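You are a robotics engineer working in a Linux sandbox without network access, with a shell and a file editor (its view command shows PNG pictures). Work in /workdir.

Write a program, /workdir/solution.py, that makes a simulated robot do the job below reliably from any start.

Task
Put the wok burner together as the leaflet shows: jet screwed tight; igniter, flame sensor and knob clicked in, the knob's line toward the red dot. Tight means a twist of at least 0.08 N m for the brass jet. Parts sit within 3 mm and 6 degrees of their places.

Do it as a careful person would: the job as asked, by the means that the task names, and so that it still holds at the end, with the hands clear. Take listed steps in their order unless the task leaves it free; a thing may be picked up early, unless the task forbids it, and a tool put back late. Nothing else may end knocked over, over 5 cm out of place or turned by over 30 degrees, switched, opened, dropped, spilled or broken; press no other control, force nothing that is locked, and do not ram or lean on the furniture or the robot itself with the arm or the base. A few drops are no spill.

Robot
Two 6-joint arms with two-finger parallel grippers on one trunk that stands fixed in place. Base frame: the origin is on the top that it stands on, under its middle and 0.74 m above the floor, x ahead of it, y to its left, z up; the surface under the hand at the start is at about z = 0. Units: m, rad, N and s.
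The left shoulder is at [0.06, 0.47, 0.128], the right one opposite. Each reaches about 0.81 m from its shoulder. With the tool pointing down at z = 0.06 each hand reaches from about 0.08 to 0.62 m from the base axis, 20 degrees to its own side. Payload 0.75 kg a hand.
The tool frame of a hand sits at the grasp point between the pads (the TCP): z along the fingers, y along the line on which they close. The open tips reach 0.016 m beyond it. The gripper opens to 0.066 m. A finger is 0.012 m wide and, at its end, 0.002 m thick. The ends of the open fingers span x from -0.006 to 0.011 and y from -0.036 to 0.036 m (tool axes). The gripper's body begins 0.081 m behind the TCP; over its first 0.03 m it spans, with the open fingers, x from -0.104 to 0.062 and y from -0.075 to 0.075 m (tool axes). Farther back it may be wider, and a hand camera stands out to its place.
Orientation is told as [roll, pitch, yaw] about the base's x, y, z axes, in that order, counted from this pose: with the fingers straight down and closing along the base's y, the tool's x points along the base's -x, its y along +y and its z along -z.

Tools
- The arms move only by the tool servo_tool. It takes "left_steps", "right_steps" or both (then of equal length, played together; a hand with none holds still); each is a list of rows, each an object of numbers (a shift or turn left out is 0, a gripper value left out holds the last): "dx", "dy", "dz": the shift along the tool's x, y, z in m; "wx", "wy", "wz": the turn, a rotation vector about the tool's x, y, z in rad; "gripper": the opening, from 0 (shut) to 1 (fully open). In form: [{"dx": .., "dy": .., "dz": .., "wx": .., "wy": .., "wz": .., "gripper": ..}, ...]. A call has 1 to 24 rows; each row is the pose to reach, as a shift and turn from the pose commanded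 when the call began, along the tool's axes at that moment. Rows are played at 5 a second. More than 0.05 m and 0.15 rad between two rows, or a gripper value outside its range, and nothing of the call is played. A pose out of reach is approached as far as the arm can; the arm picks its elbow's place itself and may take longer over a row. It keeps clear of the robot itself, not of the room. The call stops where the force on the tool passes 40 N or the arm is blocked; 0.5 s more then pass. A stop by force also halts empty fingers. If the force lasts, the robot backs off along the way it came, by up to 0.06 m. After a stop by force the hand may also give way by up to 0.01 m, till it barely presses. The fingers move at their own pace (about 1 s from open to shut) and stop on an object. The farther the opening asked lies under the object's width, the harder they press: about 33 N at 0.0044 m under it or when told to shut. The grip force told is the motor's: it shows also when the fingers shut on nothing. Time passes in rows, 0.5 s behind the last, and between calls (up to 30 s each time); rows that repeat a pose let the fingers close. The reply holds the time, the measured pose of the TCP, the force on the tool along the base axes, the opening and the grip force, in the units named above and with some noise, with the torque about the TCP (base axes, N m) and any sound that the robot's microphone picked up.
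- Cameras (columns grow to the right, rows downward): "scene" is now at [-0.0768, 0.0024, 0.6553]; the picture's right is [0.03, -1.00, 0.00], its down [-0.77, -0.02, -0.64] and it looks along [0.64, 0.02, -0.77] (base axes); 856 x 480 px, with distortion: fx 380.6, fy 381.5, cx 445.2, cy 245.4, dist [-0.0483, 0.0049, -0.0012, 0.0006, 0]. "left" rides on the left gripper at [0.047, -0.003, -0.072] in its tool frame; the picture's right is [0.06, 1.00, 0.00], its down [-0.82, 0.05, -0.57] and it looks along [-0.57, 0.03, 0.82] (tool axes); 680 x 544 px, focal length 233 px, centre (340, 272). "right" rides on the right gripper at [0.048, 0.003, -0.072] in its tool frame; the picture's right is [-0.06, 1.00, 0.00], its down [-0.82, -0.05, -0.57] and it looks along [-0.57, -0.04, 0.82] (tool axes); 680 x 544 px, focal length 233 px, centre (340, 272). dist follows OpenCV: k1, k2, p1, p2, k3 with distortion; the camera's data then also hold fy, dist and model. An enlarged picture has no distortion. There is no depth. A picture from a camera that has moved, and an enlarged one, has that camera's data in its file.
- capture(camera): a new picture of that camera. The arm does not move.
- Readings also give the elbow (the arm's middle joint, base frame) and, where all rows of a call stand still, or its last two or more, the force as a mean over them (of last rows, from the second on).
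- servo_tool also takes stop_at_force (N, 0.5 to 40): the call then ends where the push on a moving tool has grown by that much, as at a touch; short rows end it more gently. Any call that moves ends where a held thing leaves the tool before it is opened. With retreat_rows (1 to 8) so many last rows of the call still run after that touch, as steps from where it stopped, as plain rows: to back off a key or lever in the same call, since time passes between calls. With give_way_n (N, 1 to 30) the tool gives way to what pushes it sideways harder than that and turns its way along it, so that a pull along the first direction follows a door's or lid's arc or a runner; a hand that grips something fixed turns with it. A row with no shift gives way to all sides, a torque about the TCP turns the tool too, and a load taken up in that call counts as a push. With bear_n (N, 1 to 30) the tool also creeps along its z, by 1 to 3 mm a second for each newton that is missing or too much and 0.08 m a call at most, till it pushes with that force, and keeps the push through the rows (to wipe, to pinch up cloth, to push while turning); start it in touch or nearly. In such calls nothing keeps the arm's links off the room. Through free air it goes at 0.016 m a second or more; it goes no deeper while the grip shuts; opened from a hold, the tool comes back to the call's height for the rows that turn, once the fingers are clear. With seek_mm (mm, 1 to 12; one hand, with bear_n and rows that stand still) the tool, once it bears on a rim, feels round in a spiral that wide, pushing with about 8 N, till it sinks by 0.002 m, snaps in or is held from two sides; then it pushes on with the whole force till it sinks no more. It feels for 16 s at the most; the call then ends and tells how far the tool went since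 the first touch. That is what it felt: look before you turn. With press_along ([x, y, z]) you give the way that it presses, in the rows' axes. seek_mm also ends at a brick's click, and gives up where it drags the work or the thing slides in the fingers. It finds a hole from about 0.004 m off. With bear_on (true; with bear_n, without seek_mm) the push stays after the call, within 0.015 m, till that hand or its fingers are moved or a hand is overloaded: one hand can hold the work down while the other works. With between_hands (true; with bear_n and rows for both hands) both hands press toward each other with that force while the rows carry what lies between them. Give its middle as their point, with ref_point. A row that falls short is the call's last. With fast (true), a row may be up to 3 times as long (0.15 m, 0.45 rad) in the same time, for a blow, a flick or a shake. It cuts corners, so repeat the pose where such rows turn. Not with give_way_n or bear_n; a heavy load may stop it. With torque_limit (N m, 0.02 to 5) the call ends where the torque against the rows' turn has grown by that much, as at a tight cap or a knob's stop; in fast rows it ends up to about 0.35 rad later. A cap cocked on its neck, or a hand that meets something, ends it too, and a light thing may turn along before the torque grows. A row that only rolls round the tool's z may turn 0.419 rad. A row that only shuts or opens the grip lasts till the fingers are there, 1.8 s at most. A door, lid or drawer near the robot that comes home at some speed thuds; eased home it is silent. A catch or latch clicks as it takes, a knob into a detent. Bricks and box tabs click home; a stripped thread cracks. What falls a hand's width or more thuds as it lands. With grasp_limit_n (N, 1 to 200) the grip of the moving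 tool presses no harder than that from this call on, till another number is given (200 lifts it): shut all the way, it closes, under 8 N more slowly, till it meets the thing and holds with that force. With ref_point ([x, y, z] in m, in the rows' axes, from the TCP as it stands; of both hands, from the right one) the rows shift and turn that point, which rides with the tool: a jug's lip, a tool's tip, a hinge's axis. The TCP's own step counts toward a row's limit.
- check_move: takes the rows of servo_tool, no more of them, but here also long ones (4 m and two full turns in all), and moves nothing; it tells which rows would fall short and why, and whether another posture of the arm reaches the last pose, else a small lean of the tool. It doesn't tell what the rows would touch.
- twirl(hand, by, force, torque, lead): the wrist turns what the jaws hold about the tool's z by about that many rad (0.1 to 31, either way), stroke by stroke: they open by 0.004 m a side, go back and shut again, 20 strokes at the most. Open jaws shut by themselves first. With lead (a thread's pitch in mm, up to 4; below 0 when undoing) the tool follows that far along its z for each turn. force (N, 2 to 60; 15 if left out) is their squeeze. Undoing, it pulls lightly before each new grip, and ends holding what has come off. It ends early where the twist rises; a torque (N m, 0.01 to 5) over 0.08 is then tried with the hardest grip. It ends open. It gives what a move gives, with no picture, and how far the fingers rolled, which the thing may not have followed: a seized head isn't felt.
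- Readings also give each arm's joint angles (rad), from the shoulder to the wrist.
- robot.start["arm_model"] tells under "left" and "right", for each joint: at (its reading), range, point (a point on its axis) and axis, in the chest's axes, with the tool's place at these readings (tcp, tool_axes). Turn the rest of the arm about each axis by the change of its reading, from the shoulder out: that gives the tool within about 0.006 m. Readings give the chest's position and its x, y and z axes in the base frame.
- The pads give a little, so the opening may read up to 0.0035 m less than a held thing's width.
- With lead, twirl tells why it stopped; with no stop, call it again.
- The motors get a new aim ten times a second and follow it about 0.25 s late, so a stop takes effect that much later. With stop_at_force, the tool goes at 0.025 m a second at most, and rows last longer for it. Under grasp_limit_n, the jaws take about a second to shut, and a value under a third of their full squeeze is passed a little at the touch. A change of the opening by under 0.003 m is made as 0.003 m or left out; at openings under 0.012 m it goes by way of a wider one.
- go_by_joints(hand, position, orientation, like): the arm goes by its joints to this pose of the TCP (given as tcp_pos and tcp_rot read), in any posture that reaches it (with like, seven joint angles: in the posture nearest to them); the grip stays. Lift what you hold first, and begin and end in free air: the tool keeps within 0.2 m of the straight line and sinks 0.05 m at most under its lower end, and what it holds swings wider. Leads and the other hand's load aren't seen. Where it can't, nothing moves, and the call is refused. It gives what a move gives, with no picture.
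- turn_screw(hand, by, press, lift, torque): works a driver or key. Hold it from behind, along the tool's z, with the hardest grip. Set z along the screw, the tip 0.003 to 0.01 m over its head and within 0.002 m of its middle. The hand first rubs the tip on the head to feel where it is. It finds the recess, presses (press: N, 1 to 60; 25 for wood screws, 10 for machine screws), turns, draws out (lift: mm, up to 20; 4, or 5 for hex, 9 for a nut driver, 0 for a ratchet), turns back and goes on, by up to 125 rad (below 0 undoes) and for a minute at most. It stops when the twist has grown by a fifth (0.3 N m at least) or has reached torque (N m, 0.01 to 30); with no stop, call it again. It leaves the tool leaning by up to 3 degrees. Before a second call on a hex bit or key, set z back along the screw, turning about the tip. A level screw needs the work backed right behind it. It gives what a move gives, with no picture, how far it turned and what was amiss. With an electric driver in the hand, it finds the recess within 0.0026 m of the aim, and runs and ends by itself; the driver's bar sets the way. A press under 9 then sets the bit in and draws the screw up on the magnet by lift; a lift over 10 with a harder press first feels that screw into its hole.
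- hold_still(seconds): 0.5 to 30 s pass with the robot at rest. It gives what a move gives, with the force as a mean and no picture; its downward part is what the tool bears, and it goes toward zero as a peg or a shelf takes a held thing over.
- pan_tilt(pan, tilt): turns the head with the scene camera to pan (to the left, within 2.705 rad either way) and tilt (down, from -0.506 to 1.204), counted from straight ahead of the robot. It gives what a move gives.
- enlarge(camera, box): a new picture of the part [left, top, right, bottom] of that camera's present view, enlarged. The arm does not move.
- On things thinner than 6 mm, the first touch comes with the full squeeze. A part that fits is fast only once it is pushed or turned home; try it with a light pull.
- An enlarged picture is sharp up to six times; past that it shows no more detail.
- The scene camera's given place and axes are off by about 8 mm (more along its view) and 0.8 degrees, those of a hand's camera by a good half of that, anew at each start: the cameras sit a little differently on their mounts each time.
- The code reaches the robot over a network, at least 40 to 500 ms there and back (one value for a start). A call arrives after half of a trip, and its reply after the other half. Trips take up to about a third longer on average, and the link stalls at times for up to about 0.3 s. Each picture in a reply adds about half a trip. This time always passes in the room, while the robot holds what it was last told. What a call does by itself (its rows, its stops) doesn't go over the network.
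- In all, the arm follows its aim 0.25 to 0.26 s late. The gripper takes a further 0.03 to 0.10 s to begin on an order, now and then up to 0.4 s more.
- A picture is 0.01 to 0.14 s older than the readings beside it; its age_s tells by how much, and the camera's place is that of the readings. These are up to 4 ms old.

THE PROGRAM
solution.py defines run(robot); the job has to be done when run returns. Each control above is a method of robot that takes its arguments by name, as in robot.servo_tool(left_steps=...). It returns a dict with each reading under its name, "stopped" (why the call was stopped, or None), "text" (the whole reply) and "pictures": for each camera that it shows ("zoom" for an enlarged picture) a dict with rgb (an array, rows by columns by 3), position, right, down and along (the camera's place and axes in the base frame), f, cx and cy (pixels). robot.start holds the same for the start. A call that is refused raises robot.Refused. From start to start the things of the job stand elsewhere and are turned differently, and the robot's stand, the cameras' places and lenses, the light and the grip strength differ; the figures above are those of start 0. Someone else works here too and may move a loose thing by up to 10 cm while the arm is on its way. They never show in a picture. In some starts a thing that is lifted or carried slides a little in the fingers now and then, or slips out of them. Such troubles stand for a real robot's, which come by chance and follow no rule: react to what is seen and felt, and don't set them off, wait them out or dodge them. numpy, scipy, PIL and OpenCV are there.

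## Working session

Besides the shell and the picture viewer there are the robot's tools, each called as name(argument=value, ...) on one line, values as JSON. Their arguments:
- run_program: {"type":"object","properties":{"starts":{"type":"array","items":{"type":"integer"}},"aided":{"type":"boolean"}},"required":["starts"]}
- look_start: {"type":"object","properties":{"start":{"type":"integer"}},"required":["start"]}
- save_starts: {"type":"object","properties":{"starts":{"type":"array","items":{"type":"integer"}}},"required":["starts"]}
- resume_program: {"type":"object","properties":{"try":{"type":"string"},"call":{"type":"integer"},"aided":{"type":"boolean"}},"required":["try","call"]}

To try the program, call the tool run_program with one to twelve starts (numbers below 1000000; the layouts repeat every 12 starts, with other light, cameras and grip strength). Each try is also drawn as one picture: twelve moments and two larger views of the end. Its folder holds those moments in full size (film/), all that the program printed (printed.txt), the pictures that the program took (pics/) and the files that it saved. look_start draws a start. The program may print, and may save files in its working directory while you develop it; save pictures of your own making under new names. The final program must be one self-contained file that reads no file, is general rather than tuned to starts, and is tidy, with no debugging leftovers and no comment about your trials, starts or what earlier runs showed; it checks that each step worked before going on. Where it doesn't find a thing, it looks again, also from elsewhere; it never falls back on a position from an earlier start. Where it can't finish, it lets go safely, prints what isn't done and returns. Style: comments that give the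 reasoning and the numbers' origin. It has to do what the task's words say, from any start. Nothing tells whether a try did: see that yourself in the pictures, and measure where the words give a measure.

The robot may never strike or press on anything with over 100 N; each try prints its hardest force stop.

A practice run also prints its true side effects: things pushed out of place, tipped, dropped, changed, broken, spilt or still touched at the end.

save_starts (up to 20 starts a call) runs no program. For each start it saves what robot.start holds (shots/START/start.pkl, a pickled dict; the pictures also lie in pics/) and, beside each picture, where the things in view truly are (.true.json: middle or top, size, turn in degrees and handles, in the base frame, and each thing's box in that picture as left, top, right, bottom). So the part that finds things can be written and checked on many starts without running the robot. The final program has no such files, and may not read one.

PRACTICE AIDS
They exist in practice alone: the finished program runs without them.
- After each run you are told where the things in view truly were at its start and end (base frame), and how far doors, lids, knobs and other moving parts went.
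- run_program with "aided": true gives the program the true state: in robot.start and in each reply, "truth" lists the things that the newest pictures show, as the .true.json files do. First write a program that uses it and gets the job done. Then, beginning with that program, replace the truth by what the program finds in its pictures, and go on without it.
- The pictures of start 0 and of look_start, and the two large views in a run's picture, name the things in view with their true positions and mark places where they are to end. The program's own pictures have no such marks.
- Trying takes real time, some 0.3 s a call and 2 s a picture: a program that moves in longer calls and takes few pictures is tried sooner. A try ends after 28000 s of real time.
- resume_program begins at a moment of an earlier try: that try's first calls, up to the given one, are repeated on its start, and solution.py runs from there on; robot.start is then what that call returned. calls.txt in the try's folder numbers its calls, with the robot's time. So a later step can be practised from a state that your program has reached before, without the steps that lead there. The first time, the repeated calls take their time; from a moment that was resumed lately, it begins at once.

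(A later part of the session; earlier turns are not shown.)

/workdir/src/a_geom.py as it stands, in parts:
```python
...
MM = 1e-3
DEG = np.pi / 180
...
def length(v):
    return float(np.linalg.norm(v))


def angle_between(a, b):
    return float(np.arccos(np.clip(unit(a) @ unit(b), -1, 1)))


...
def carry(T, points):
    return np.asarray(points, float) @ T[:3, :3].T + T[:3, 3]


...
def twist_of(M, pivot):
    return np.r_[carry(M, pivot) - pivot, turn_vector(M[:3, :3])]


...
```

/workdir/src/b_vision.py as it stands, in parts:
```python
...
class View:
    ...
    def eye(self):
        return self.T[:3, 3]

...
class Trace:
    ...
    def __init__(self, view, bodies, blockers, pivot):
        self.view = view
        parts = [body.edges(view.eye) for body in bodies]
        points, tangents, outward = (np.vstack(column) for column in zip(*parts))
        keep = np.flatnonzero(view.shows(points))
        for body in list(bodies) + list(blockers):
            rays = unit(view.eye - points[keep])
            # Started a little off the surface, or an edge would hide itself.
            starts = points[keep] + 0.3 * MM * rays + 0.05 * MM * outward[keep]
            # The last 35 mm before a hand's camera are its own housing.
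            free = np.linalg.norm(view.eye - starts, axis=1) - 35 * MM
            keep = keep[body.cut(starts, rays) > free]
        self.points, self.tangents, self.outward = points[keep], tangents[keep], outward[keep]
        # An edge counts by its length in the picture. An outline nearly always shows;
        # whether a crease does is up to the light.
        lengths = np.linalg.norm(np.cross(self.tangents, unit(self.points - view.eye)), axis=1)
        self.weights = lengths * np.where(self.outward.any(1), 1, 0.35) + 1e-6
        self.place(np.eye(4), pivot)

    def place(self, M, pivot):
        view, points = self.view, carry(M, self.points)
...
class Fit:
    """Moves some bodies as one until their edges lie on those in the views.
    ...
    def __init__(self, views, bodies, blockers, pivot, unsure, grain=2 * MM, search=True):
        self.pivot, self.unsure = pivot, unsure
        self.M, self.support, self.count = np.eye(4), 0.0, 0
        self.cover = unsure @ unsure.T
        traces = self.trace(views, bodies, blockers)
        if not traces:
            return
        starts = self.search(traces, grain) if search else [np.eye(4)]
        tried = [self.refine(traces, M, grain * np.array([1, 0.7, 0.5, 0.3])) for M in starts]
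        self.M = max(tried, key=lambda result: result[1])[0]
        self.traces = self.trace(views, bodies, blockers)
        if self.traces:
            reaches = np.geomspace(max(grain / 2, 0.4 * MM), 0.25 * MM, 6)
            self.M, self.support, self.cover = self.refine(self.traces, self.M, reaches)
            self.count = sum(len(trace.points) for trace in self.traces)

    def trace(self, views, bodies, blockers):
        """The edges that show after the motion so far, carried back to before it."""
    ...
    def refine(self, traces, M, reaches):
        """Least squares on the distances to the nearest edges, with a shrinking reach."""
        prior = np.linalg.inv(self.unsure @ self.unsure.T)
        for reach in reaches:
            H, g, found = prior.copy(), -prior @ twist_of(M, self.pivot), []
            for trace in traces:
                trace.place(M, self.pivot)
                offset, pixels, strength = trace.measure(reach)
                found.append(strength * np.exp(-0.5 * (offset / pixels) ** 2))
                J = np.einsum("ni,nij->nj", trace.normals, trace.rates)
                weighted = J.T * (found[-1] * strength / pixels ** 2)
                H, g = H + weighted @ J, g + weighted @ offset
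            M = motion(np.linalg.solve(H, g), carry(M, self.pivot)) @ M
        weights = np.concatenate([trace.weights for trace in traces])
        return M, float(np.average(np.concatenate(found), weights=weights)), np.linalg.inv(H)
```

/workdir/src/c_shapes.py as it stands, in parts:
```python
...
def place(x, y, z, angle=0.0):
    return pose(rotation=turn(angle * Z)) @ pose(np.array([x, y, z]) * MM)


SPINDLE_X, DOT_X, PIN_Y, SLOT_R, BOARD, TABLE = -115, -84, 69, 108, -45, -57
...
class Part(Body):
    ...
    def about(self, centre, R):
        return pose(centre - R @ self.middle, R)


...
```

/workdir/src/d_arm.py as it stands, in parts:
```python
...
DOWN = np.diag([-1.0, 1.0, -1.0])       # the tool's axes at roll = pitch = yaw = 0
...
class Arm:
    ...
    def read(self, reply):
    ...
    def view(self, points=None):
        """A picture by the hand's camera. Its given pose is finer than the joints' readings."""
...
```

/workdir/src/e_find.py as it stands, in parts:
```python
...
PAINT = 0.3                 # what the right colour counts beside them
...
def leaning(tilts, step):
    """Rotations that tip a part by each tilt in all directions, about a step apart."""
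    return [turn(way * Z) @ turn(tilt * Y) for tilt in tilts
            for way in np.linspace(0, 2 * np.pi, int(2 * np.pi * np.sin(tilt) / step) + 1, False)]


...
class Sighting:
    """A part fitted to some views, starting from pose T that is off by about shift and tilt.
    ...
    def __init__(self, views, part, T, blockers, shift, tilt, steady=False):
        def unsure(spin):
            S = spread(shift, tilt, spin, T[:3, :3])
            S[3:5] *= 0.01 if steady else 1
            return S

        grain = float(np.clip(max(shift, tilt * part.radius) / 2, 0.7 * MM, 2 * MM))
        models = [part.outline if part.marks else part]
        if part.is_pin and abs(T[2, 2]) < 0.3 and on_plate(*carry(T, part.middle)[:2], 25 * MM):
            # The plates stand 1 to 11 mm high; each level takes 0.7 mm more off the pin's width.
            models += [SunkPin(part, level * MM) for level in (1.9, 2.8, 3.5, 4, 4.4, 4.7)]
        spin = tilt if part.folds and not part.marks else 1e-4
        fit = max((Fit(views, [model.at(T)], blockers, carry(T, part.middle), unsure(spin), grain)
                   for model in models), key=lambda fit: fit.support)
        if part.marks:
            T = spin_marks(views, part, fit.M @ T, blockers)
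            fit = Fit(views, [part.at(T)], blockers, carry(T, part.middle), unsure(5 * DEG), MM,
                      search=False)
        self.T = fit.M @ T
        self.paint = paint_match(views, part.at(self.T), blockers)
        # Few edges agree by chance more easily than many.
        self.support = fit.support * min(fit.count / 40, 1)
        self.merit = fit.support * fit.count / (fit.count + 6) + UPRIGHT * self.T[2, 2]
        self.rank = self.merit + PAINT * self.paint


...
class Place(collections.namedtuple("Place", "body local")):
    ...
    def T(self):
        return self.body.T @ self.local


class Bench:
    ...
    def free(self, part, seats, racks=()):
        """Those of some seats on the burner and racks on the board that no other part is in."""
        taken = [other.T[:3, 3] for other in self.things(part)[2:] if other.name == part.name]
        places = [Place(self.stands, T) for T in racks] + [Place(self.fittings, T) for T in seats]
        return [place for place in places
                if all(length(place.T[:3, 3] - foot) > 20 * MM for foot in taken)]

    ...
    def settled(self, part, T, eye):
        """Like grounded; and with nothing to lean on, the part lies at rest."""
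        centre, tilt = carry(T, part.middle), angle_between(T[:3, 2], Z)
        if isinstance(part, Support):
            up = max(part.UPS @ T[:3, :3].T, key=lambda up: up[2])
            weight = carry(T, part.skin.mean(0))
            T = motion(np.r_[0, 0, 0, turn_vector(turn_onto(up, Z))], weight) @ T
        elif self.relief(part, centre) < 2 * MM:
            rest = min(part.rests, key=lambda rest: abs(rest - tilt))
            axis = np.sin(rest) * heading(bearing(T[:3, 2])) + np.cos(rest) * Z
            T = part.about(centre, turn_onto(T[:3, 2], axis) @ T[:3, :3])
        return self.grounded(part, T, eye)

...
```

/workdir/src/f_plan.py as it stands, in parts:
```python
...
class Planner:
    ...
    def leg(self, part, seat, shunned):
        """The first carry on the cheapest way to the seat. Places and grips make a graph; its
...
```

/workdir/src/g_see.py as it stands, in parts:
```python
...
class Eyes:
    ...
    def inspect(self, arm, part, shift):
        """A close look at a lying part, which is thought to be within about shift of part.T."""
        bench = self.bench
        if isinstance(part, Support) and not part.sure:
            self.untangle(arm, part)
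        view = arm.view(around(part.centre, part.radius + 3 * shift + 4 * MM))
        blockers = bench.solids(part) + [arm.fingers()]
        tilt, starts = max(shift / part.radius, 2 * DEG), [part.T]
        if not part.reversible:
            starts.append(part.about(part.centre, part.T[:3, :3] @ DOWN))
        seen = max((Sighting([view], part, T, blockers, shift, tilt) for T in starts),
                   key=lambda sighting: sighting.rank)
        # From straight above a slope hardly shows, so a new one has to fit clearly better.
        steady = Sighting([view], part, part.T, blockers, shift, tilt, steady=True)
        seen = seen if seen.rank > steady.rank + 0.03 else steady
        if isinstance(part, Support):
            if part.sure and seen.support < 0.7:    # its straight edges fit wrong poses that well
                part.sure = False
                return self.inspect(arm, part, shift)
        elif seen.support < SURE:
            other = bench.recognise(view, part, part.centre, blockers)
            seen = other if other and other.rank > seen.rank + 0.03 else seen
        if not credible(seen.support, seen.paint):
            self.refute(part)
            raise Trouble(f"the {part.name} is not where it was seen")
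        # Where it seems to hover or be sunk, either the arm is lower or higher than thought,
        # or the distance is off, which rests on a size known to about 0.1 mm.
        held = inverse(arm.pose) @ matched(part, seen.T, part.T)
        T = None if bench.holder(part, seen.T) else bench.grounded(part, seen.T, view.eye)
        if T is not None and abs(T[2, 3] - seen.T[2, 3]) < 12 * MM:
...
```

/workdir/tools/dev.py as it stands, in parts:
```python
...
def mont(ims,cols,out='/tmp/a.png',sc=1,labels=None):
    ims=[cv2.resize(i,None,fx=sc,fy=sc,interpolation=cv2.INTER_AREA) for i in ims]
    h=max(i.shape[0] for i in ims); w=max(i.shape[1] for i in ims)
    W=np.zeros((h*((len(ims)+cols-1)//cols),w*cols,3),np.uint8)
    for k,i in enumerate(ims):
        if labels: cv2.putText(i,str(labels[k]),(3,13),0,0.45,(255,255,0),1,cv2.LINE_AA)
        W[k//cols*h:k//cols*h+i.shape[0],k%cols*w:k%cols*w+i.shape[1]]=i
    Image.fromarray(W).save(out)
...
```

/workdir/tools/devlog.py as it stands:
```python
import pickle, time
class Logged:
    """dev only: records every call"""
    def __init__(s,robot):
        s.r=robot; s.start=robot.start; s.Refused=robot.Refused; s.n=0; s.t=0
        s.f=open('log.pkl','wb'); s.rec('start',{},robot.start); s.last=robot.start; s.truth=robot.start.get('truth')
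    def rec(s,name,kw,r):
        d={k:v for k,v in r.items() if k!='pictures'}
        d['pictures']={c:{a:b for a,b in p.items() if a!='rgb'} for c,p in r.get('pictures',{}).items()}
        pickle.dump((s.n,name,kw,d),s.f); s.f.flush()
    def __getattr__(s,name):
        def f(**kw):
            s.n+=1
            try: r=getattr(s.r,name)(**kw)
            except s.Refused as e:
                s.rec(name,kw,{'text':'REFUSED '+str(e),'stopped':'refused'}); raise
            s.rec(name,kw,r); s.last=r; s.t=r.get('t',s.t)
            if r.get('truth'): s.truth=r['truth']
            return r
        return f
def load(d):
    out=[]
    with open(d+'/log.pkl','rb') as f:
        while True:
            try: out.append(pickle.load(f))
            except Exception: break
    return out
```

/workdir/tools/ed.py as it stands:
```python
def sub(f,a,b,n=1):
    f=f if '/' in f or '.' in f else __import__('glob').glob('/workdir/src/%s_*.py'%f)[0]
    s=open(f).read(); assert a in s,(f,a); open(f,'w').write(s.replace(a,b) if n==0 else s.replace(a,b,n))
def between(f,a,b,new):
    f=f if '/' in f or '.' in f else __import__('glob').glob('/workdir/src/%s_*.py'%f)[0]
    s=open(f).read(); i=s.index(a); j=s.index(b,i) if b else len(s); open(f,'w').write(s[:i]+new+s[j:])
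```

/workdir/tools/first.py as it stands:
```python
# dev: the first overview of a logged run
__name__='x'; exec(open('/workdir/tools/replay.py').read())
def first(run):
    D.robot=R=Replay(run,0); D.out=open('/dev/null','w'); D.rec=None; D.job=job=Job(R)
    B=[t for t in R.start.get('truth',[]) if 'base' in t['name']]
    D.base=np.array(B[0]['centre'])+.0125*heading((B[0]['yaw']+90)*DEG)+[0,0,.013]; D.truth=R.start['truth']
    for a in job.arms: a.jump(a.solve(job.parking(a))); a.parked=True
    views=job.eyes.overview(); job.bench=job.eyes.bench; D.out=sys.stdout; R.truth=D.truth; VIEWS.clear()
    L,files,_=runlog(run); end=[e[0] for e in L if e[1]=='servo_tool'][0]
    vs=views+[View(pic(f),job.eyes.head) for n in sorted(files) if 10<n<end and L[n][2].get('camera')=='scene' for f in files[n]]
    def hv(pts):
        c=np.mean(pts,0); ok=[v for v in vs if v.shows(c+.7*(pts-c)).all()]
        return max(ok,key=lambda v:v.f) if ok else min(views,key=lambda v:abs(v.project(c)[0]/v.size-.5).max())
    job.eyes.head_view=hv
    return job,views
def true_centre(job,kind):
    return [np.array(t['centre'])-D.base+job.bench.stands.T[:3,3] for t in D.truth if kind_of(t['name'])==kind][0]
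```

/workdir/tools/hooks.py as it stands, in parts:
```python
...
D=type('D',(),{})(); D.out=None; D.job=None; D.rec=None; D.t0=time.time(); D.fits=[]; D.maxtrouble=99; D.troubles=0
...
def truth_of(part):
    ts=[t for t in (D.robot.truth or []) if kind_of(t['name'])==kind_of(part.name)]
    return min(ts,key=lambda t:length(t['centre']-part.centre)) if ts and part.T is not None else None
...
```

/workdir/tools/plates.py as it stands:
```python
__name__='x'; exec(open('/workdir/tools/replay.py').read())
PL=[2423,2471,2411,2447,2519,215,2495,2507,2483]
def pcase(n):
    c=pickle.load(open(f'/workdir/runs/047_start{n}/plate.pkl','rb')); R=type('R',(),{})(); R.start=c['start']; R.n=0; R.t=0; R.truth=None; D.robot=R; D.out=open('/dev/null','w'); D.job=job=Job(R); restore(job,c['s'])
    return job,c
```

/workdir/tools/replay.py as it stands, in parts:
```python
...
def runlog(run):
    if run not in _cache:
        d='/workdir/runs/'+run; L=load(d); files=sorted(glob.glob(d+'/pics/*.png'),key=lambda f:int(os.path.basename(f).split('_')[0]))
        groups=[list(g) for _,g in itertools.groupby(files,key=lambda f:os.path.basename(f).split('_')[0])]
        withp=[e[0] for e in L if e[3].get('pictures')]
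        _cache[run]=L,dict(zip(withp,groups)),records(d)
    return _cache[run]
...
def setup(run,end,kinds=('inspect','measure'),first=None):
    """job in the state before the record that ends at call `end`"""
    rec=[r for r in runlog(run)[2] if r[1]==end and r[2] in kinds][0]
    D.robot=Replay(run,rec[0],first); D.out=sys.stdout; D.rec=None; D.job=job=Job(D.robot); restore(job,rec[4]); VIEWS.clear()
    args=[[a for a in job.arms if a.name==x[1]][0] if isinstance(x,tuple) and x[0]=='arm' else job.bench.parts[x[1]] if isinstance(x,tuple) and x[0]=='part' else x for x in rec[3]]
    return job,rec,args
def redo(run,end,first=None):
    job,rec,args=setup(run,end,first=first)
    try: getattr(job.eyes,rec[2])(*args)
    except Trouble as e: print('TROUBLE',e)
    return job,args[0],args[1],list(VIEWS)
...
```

```bash
cd /workdir && for s in 1200 1202; do awk '/DROPPED slipped the centre/{f=1} f' runs/048_start$s/out.txt | grep " inspect \| measure \| leg \|review\|survey" | sed 's/inhand \[[^]]*\]//' | cut -c1-210 | tail -14; echo; done; python - <<'E'
exec(open('/workdir/tools/dev.py').read())
ims=[]
for s in (1200,1202,1216):
    fs=sorted(glob.glob(f'runs/048_start{s}/pics/*.png'),key=lambda f:int(os.path.basename(f).split('_')[0]))
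    ims+= [np.array(Image.open(f).convert('RGB')) for f in (fs[-1],fs[-4])]
ims+=[np.array(Image.open(f).convert('RGB')) for f in sorted(glob.glob('runs/048_start2447/pics/00[67]_zoom.png'))]
mont(ims,4,sc=.55)
E
```

```text
 775  1060 survey centre disc ERR [-2.4  0.8 -0.5] tilt 0/180 0.66/467 0.78/280 0.71/285 0.48/278 0.48/279 0.55/280 (1.5s) 
 775  1060 leg centre disc right lean 15 -> [-0. -0. 45.] lean 15 room [12. 12.]  (2.9s) 
 777  1074 inspect right centre disc at [  47.5 -151.1  -44.9] tilt 0.1 yaw -62.0 ERR [ 1.2  0.5 -0.2] tilt 0/180 0.63/276 0.72/292 0.69/236 (0.2s) 
 780  1078 inspect right centre disc at [  47.6 -150.9  -44.6] tilt 0.2 yaw -62.0 ERR [1.2 0.7 0.1] tilt 0/180 0.70/236 0.72/301 0.70/236 (0.2s) 
 790  1098 measure right centre disc at [-1.6 -0.7 60.8] tilt 1.0 yaw -149.8 ERR [-0.3 -0.9 -4.4] tilt 1/179  0.63/887 0.71/1989 0.68/1888 0.58/470 (0.7s) 
 806  1116 measure right centre disc at [-0.9 -0.1 51.7] tilt 0.4 yaw -149.9 ERR [ 0.5 -0.4 -4.5] tilt 0/180  0.64/755 0.69/1871 0.66/1792 0.62/471 (0.7s) 
 822  1134 measure right centre disc at [-0.8 -0.1 53.4] tilt 0.5 yaw -150.1 ERR [-0.4 -0.4 -3.8] tilt 1/180  0.65/780 0.69/1897 0.67/1813 0.61/471 (0.6s) 
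 828  1140 measure right centre disc at [-0.9 -0.1 58. ] tilt 0.1 yaw -150.0 ERR [ 0.5 -0.5 -4.2] tilt 0/180  0.66/878 0.71/1951 0.68/1850 0.58/474 (0.7s) 
 840  1152 measure right centre disc at [ 0.2  0.3 53. ] tilt 0.4 yaw -150.2 ERR [-0.4 -0.1 -4.3] tilt 0/180  0.65/805 0.69/1885 0.66/1805 0.61/470 (0.6s) 
 848  1162 measure right centre disc at [ 0.6 -0.2 46.3] tilt 0.4 yaw -150.0 ERR [-0.2 -0.6 -4. ] tilt 0/180 0.65/934 0.71/2373 0.68/1801 0.70/739 (0.6s) 
 850  1170 review [] 0.00/0 0.00/0 0.52/153 0.55/136 0.61/153 0.61/153 0.59/33 0.61/29 0.70/294 0.69/131 0.71/291 0.87/74 0.88/74 0.79/738 0.79/738 0.70/41 0.38/98 0.72/304 0.72/304

 893  1022 leg centre disc right lean 38 -> [-0. -0. 45.] lean 38 room [12. 12.]  (0.9s) 
 895  1028 inspect right centre disc at [  -6.8 -230.5  -31.5] tilt 179.0 yaw -4.2 ERR [ 3.1 -0.2  0.7] tilt 179/180 0.43/283 0.69/363 0.37/283 (0.2s) 
 895  1028 leg centre disc  (0.2s)  !!no hand can bring the centre disc to its place
 905  1037 survey centre disc? ERR [ 3.1 -0.2  0.7] tilt 179/180 0.89/236 0.88/228 0.85/108 0.79/897 0.75/592 0.81/336 (0.4s) 
 907  1043 inspect right centre disc at [  -7.1 -230.4  -45.1] tilt 0.5 yaw -166.8 ERR [ 2.9 -0.2  0.6] tilt 1/180 0.61/361 0.65/284 0.60/363 (0.2s) 
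 907  1043 leg centre disc right lean 30 -> [ 0.  0. 45.] lean 30 room [12. 12.]  (0.9s) 
 909  1047 inspect right centre disc at [  -8.  -230.   -45.1] tilt 0.5 yaw -8.4 ERR [2.  0.3 0.7] tilt 1/180 0.65/268 0.61/361 0.60/270 (0.2s) 
 912  1050 inspect right centre disc at [  -7.9 -230.   -44.8] tilt 0.5 yaw -8.4 ERR [2.1 0.2 1. ] tilt 1/180 0.61/258 0.54/353 0.61/258 (0.2s) 
 929  1067 measure right centre disc at [ 0.9  0.4 57.8] tilt 1.1 yaw 45.0 ERR [ 0.5  0.7 -3.5] tilt 1/180  0.73/1224 0.68/1981 0.76/1845 0.49/417 0.48/420 (0.7s) 
 941  1077 measure right centre disc at [-0.1  0.  51. ] tilt 0.4 yaw 44.8 ERR [ 0.5  0.4 -3.3] tilt 0/179  0.76/1071 0.69/1856 0.77/1765 0.49/424 0.49/425 (0.7s) 
 947  1081 measure right centre disc at [ 0.2  0.2 56.7] tilt 0.8 yaw 44.6 ERR [ 0.8  0.6 -3.5] tilt 1/180  0.75/1130 0.68/1989 0.77/1846 0.49/426 0.49/429 (0.7s) 
 963  1095 measure right centre disc at [ 0.2 -0.6 54.8] tilt 0.3 yaw 44.8 ERR [ 0.8 -0.2 -3.4] tilt 0/179  0.74/1137 0.68/2030 0.77/1825 0.45/430 0.45/432 (0.7s) 
 971  1102 measure right centre disc at [ 0.5  0.8 46.3] tilt 0.4 yaw 44.8 ERR [ 0.   0.2 -3. ] tilt 0/180 0.74/1368 0.68/2292 0.77/1810 0.69/544 (0.7s) 
 973  1107 review [] 0.00/0 0.00/0 0.54/155 0.54/155 0.61/154 0.58/134 0.65/27 0.71/25 0.72/245 0.69/103 0.72/232 0.91/74 0.92/61 0.81/733 0.81/733 0.69/40 0.58/30 0.73/305 0.73/304
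```

View /tmp/a.png

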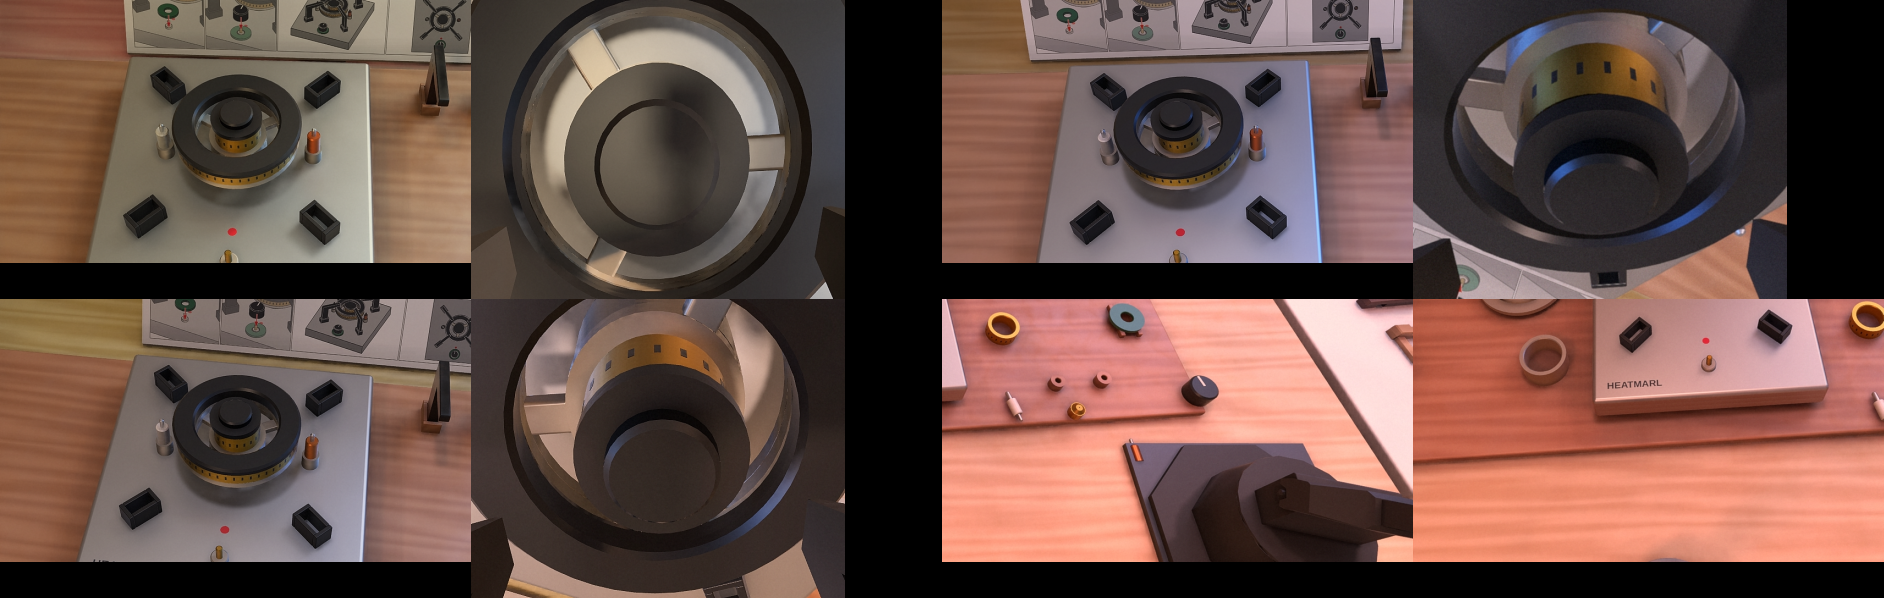

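```bash
cd /workdir && cat > tools/flips.py <<'E'
__name__='x'; exec(open('/workdir/tools/replay.py').read())
FITS=[]
_f2=Fit.__init__
def _ff(self,*a,**k): _f2(self,*a,**k); FITS.append(self)
Fit.__init__=_ff
SS=[]
_s2=Sighting.__init__
def _ss(self,*a,**k): _s2(self,*a,**k); f=FITS[-1]; self.W=sum(t.weights.sum() for t in getattr(f,'traces',[])); SS.append(self)
Sighting.__init__=_ss
def one(run):
    out=[]
    for r in runlog(run)[2]:
        if r[2]=='inspect' and r[3][1][1] in (0,4,6,8,14):
            try:
                job,rec,args=setup(run,r[1]); D.out=open('/dev/null','w'); SS.clear(); FITS.clear(); T0=args[1].T
                job.eyes.inspect(*args)
            except Exception as e: continue
            t=truth_of(args[1])
            if not t or len(SS)<3 or 30<t['tilt']<150 or length(args[1].centre-carry(T0,args[1].middle))>.02: continue
            good=[s for s in SS[:3] if (s.T[2,2]>0)==(t['tilt']<90)]; bad=[s for s in SS[:3] if s not in good]
            if good and bad:
                g,b=(max(x,key=lambda s:s.support) for x in (good,bad)); out.append((run,r[1],args[1].name,t['tilt'],g.support,g.W,b.support,b.W,float(args[1].T[2,2])))
    return out
runs=sys.argv[2:]
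pickle.dump([x for r in runs for x in one(r)],open(sys.argv[1],'wb'))
E
nproc; R=($(cd runs; ls -d 039_* 048_*)); for k in 0 1 2 3; do python tools/flips.py /tmp/fl$k.pkl ${R[@]:$((k*6)):6} & done; wait
cat > /tmp/t.py <<'E'
import pickle,glob,numpy as np
A=[x for f in glob.glob('/tmp/fl?.pkl') for x in pickle.load(open(f,'rb'))]
for n in sorted({a[2] for a in A}):
  for up in (1,0):
    B=np.array([a[4:] for a in A if a[2]==n and (a[3]<90)==up])
    if len(B):
        print(n,'up' if up else 'DOWN',len(B),'wrong',int(((B[:,4]>0)!=up).sum()),'dsup',np.percentile(B[:,0]-B[:,2],[0,10,50]).round(2),'Wratio',np.median(B[:,1]/B[:,3]).round(2),*['ev%.2f %s'%(c,np.percentile(((B[:,0]-c)*B[:,1]-(B[:,2]-c)*B[:,3])/(B[:,1]+B[:,3])*2,[0,10,50]).round(2)) for c in (.15,.3)])
E
python /tmp/t.py
```

```text
2
burner head up 64 wrong 0 dsup [0.17 0.19 0.22] Wratio 1.25 ev0.15 [0.25 0.28 0.32] ev0.30 [0.22 0.25 0.29]
centre disc up 57 wrong 0 dsup [0.1  0.13 0.18] Wratio 0.74 ev0.15 [-0.05 -0.01  0.04] ev0.30 [0.   0.04 0.09]
centre disc DOWN 19 wrong 14 dsup [-0.34 -0.07 -0.02] Wratio 1.33 ev0.15 [-0.25  0.07  0.13] ev0.30 [-0.29  0.02  0.09]
cover ring up 69 wrong 0 dsup [0.28 0.38 0.46] Wratio 0.88 ev0.15 [0.24 0.31 0.4 ] ev0.30 [0.25 0.33 0.42]
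jet up 42 wrong 0 dsup [0.06 0.12 0.22] Wratio 1.05 ev0.15 [0.04 0.15 0.22] ev0.30 [0.06 0.14 0.21]
jet DOWN 6 wrong 0 dsup [0.11 0.12 0.2 ] Wratio 1.0 ev0.15 [0.1  0.12 0.21] ev0.30 [0.11 0.12 0.21]
knob up 28 wrong 0 dsup [0.03 0.04 0.07] Wratio 1.44 ev0.15 [0.15 0.26 0.31] ev0.30 [0.13 0.22 0.25]
```

```bash
cd /workdir && cat tools/mkbench.py
```

```text
# dev: caches first overviews of logged runs
exec(open('/workdir/tools/first.py').read())
os.makedirs('/tmp/bench',exist_ok=True)
runs={}
for d in sorted(glob.glob('/workdir/runs/0[2-9]*_start*')):
    if os.path.exists(d+'/rec.pkl'): runs[d.split('start')[1]]=os.path.basename(d)
for s,run in list(runs.items())[int(sys.argv[1])::2]:
    if os.path.exists('/tmp/bench/%s.pkl'%s): continue
    try:
        job,views=first(run); rec=runlog(run)[2][0]
        Ts=[T for T,_ in rec[4]['parts']]
        # the first close look is the best pose
        truth=[(t['name'],np.array(t['centre'])-D.base+job.bench.stands.T[:3,3],t['yaw'],t['tilt']) for t in D.truth]
        pickle.dump(dict(run=run,burner=job.bench.burner,Ts=Ts,truth=truth,views=[(dict(rgb=v.rgb,f=v.f,cx=v.centre[0]+.5,cy=v.centre[1]+.5),v.T) for v in views],q=[a.q for a in job.arms],start={k:v for k,v in D.robot.start.items()}),open('/tmp/bench/%s.pkl'%s,'wb'))
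        print(run,end=' ')
    except Exception as e: print(run,'FAIL',repr(e)[:60])
    _cache.clear()
```

```bash
cd /workdir && python - <<'E'
exec(open('tools/ed.py').read())
sub('b','''            H, g, found = prior.copy(), -prior @ twist_of(M, self.pivot), []
''','''            H, g = prior.copy(), -prior @ twist_of(M, self.pivot)
''')
sub('b','''found.append(strength * np.exp(-0.5 * (offset / pixels) ** 2))''','''trace.found = strength * np.exp(-0.5 * (offset / pixels) ** 2)''')
sub('b','(found[-1] * strength','(trace.found * strength')
sub('b','''        weights = np.concatenate([trace.weights for trace in traces])
        return M, float(np.average(np.concatenate(found), weights=weights)), np.linalg.inv(H)''','''        found, weights = np.hstack([(trace.found, trace.weights) for trace in traces])
        return M, float(np.average(found, weights=weights)), np.linalg.inv(H)''')
sub('b','''        self.place(np.eye(4), pivot)

''','''        self.found = 0 * self.weights       # how well each point lies on an edge of the picture
        self.place(np.eye(4), pivot)

''')
sub('tools/flips.py',"SS.append(self)","self.traces=getattr(f,'traces',[]); SS.append(self)\ndef own(a,b):\n    t,o=a.traces[0],b.traces[0]; k=cdist(t.pixels,o.pixels).min(1)>2*MM*t.scale; return t.weights[k].sum(),t.weights[k]@t.found[k]")
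sub('tools/flips.py',"float(args[1].T[2,2])))","float(args[1].T[2,2]),*own(g,b),*own(b,g),g.rank-b.rank,args[2]/MM))")
E
R=($(cd runs; ls -d 039_* 048_*)); for k in 0 1; do python tools/flips.py /tmp/fl$k.pkl ${R[@]:$((k*11)):11} & done; wait; rm /tmp/fl[23].pkl
cat > /tmp/t.py <<'E'
import pickle,glob,numpy as np
np.set_printoptions(precision=2,suppress=True,linewidth=160)
A=[x for f in glob.glob('/tmp/fl?.pkl') for x in pickle.load(open(f,'rb'))]
for n in sorted({a[2] for a in A}):
  for up in (1,0):
    B=np.array([a[4:] for a in A if a[2]==n and (a[3]<90)==up])
    if len(B):
        ev=((B[:,6]-.2*B[:,5])/(B[:,5]+10)-(B[:,8]-.2*B[:,7])/(B[:,7]+10))
        print(n,up,len(B),'own good',np.percentile(B[:,6]/(B[:,5]+1e-6),[0,50]),np.median(B[:,5]).round(),'own bad',np.percentile(B[:,8]/(B[:,7]+1e-6),[50,100]),np.median(B[:,7]).round(),'ev',np.sort(ev)[:4],'ev+rank',np.sort(ev+B[:,9])[:5])
        if n=='centre disc' and not up: print(np.c_[ev,B[:,9],B[:,10]].T)
E
python /tmp/t.py
```

```text
burner head 1 64 own good [0.5  0.62] 250.0 own bad [0.09 0.19] 105.0 ev [0.38 0.39 0.41 0.41] ev+rank [0.62 0.63 0.66 0.67 0.68]
centre disc 1 57 own good [0.   0.17] 14.0 own bad [0.08 0.2 ] 91.0 ev [0.   0.02 0.03 0.05] ev+rank [0.19 0.22 0.22 0.22 0.23]
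centre disc 0 19 own good [0.32 0.43] 96.0 own bad [0.1  0.41] 17.0 ev [-0.06  0.14  0.14  0.16] ev+rank [-0.45  0.01  0.04  0.05  0.06]
[[ 0.43  0.41  0.37  0.18  0.32  0.18  0.3   0.19  0.37  0.16  0.37  0.18  0.14  0.17 -0.06  0.14  0.3   0.4   0.37]
 [-0.02 -0.03  0.14 -0.09  0.13 -0.1   0.1  -0.1   0.2  -0.1   0.19 -0.09 -0.09 -0.13 -0.39 -0.13 -0.08 -0.04 -0.06]
 [ 3.5   1.2   3.5   4.    3.5   4.    3.5   4.    3.5   4.    3.5   4.    3.5   1.2   3.5   1.2   4.    3.5   1.2 ]]
cover ring 1 69 own good [0.68 0.84] 73.0 own bad [0.05 0.28] 93.0 ev [0.45 0.47 0.5  0.51] ev+rank [0.8  0.92 0.93 0.99 0.99]
jet 1 42 own good [0. 0.] 0.0 own bad [0.11 0.61] 3.0 ev [-0.3  -0.28 -0.23 -0.21] ev+rank [-0.12 -0.01  0.06  0.08  0.16]
jet 0 6 own good [0.22 0.76] 6.0 own bad [0.   0.07] 0.0 ev [0.   0.01 0.27 0.28] ev+rank [0.06 0.07 0.42 0.43 0.51]
knob 1 28 own good [0.72 0.84] 32.0 own bad [0.04 0.45] 10.0 ev [0.23 0.31 0.42 0.49] ev+rank [0.36 0.49 0.52 0.6  0.62]
```

```bash
cd /workdir && cat > /tmp/t.py <<'E'
import pickle,glob,numpy as np
np.set_printoptions(precision=2,suppress=True,linewidth=200)
A=[x for f in glob.glob('/tmp/fl?.pkl') for x in pickle.load(open(f,'rb'))]
for c,n0,k in ((.15,60,2),(.1,60,1.5),(.1,100,2),(.12,100,2),(.1,1e4,100)):
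  out=[]
  for n in sorted({a[2] for a in A}):
   for up in (1,0):
    B=np.array([a[4:] for a in A if a[2]==n and (a[3]<90)==up])
    if len(B):
        ev=k*((B[:,6]-c*B[:,5])/(B[:,5]+n0)-(B[:,8]-c*B[:,7])/(B[:,7]+n0))
        out.append('%s%d %s'%(n[:4],up,np.sort(ev+B[:,9])[:2]))
  print(c,n0,k,*out)
E
python /tmp/t.py
```

```text
0.15 60 2 burn1 [0.86 0.88] cent1 [0.15 0.18] cent0 [-0.37  0.06] cove1 [0.83 0.96] jet1 [-0.13  0.01] jet0 [0.06 0.07] knob1 [0.37 0.46]
0.1 60 1.5 burn1 [0.72 0.73] cent1 [0.12 0.16] cent0 [-0.36  0.03] cove1 [0.69 0.81] jet1 [-0.08  0.05] jet0 [0.06 0.08] knob1 [0.32 0.39]
0.1 100 2 burn1 [0.8  0.82] cent1 [0.12 0.16] cent0 [-0.34  0.04] cove1 [0.68 0.8 ] jet1 [-0.06  0.07] jet0 [0.06 0.07] knob1 [0.31 0.37]
0.12 100 2 burn1 [0.79 0.81] cent1 [0.14 0.17] cent0 [-0.35  0.03] cove1 [0.69 0.8 ] jet1 [-0.05  0.08] jet0 [0.05 0.07] knob1 [0.31 0.37]
0.1 10000.0 100 burn1 [1.09 1.22] cent1 [0.11 0.15] cent0 [-0.29  0.01] cove1 [0.58 0.69] jet1 [0.02 0.15] jet0 [0.05 0.07] knob1 [0.26 0.3 ]
```

```bash
cd /workdir && python - <<'E'
exec(open('tools/ed.py').read())
between('g','        tilt, starts = max(','''        if isinstance(part, Support):
            if part.sure and''','''        tilt = max(shift / part.radius, 2 * DEG)
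        seen = Sighting([view], part, part.T, blockers, shift, tilt)
        # From straight above a slope hardly shows, so a new one has to fit clearly better.
        steady = Sighting([view], part, part.T, blockers, shift, tilt, steady=True)
        seen = seen if seen.rank > steady.rank + 0.03 else steady
        if not part.reversible:
            T = part.about(part.centre, part.T[:3, :3] @ DOWN)
            flipped = Sighting([view], part, T, blockers, shift, tilt)
            seen = flipped if flipped.against(seen) > seen.against(flipped) + 0.02 else seen
''')
sub('g','other if other and other.rank > seen.rank + 0.03 else seen','other if other and other.against(seen) > seen.against(other) + 0.03 else seen')
sub('e','''        self.rank = self.merit + PAINT * self.paint
''','''        self.rank, self.traces = self.merit + PAINT * self.paint, fit.traces

    def against(self, rival):
        """The rank in a contest with another pose in the same view. A part that is upside down
        has the same outline, so the edges that only one pose has count extra, if they are many.
        By chance 0.15 of them would be found."""
        for mine, other in zip(self.traces, rival.traces):
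            own = mine.weights * (cdist(mine.pixels, other.pixels).min(1) > 2 * MM * mine.scale)
            if own.sum() > 50:
                return self.rank + 1.5 * (np.average(mine.found, weights=own) - 0.15)
        return self.rank
''')
sub('b','''        self.M, self.support, self.count = np.eye(4), 0.0, 0
''','''        self.M, self.support, self.count, self.traces = np.eye(4), 0.0, 0, []
''')
sub('f','''        if isinstance(part, Support):
            # It stands safely''','''        if not (sides or part.reversible) and part.T[2, 2] < 0:
            sides = leaning(np.array([40, 55, 70]) * DEG, 31 * DEG)     # from which it tips upright
        if isinstance(part, Support):
            # It stands safely''')
E
R=($(cd runs; ls -d 039_* 048_*)); for k in 0 1; do python tools/flips.py /tmp/fl$k.pkl ${R[@]:$((k*11)):11} & done; wait
python - <<'E'
import pickle,glob,numpy as np
A=[x for f in glob.glob('/tmp/fl?.pkl') for x in pickle.load(open(f,'rb'))]
print(len(A),[a[:4] for a in A if (a[8]>0)!=(a[3]<90)])
__name__='x'; exec(open('/workdir/tools/replay.py').read())
for run,n in (('048_start1200',777),('048_start1202',895)):
    job,arm,p,_=redo(run,n); b=job.bench
    job.planner.leg(p,b.free(p,p.seats)[0],[]); print(angle_between(D.leg.goal.T[:3,2],Z)/DEG)
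    for k in (8,7,6,5,4):
        q=b.parts[k]; q.seat=None; q.T=q.about(carry(b.stands.T,np.array([0,.3,BOARD*MM+q.skin[:,2].max()/2])),DOWN)
        if k in(6,4):
            try: job.planner.leg(q,b.free(q,q.seats)[0],[]); print(angle_between(D.leg.goal.T[:3,2],Z)/DEG)
            except Trouble: pass
        q.T=None
E
python tools/t_plate.py | grep -c "FAIL\|ax 1[0-9][0-9] \["
```

```text
285 [('048_start1207', 688, 'centre disc', 180)]
 777     0    seen_at right [ 0.   0.   2.4  0.   0.  -0. ] left [-0.3 -0.1  1.4 -0.   0.   0. ]
 777     0 inspect right centre disc at [  47.6 -151.4  -31.6] tilt 178.8 yaw 154.4 ERR [ 1.1  0.3 -0.4] tilt 179/180 0.63/276 0.69/236 0.72/292 (0.3s) 
 777     0 leg centre disc  (7.0s)  !!no hand can bring the centre disc to its place
1Traceback (most recent call last):
  File "<stdin>", line 7, in <module>
  File "<string>", line 35, in g
  File "/workdir/src/f_plan.py", line 190, in leg
    raise Trouble(f"no hand can bring the {part.name} to its place")
x.Trouble: no hand can bring the centre disc to its place
```

```bash
cd /workdir && ls && wc -l src/*.py && ls tools && ls -d runs/* 2>/dev/null | tail -5; ls /tmp/bench | head; ls /tmp/bench | wc -l
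```

```text
bak
pics
runs
shots
solution.py
src
start0
tools
   305 src/a_geom.py
   238 src/b_vision.py
   202 src/c_shapes.py
   444 src/d_arm.py
   490 src/e_find.py
   267 src/f_plan.py
   273 src/g_see.py
   375 src/h_work.py
    12 src/z_run.py
  2606 total
__pycache__
ba.py
bases.py
bench.py
build.sh
cmp.py
dev.py
devlog.py
drops.py
ed.py
first.py
flips.py
hooks.py
k.py
l.sh
last.sh
log.sh
mkbench.py
mkdrops.py
mont.py
plans.py
plates.py
proud.py
replay.py
review.py
slips.py
sol_dev.py
sol_drop.py
sol_plate.py
sum.sh
t_206.py
t_plate.py
unused.py
runs/048_start1207
runs/048_start1209
runs/048_start1216
runs/048_start2423
runs/048_start2447
120.pkl
125.pkl
127.pkl
130.pkl
132.pkl
133.pkl
134.pkl
135.pkl
136.pkl
137.pkl
44
```

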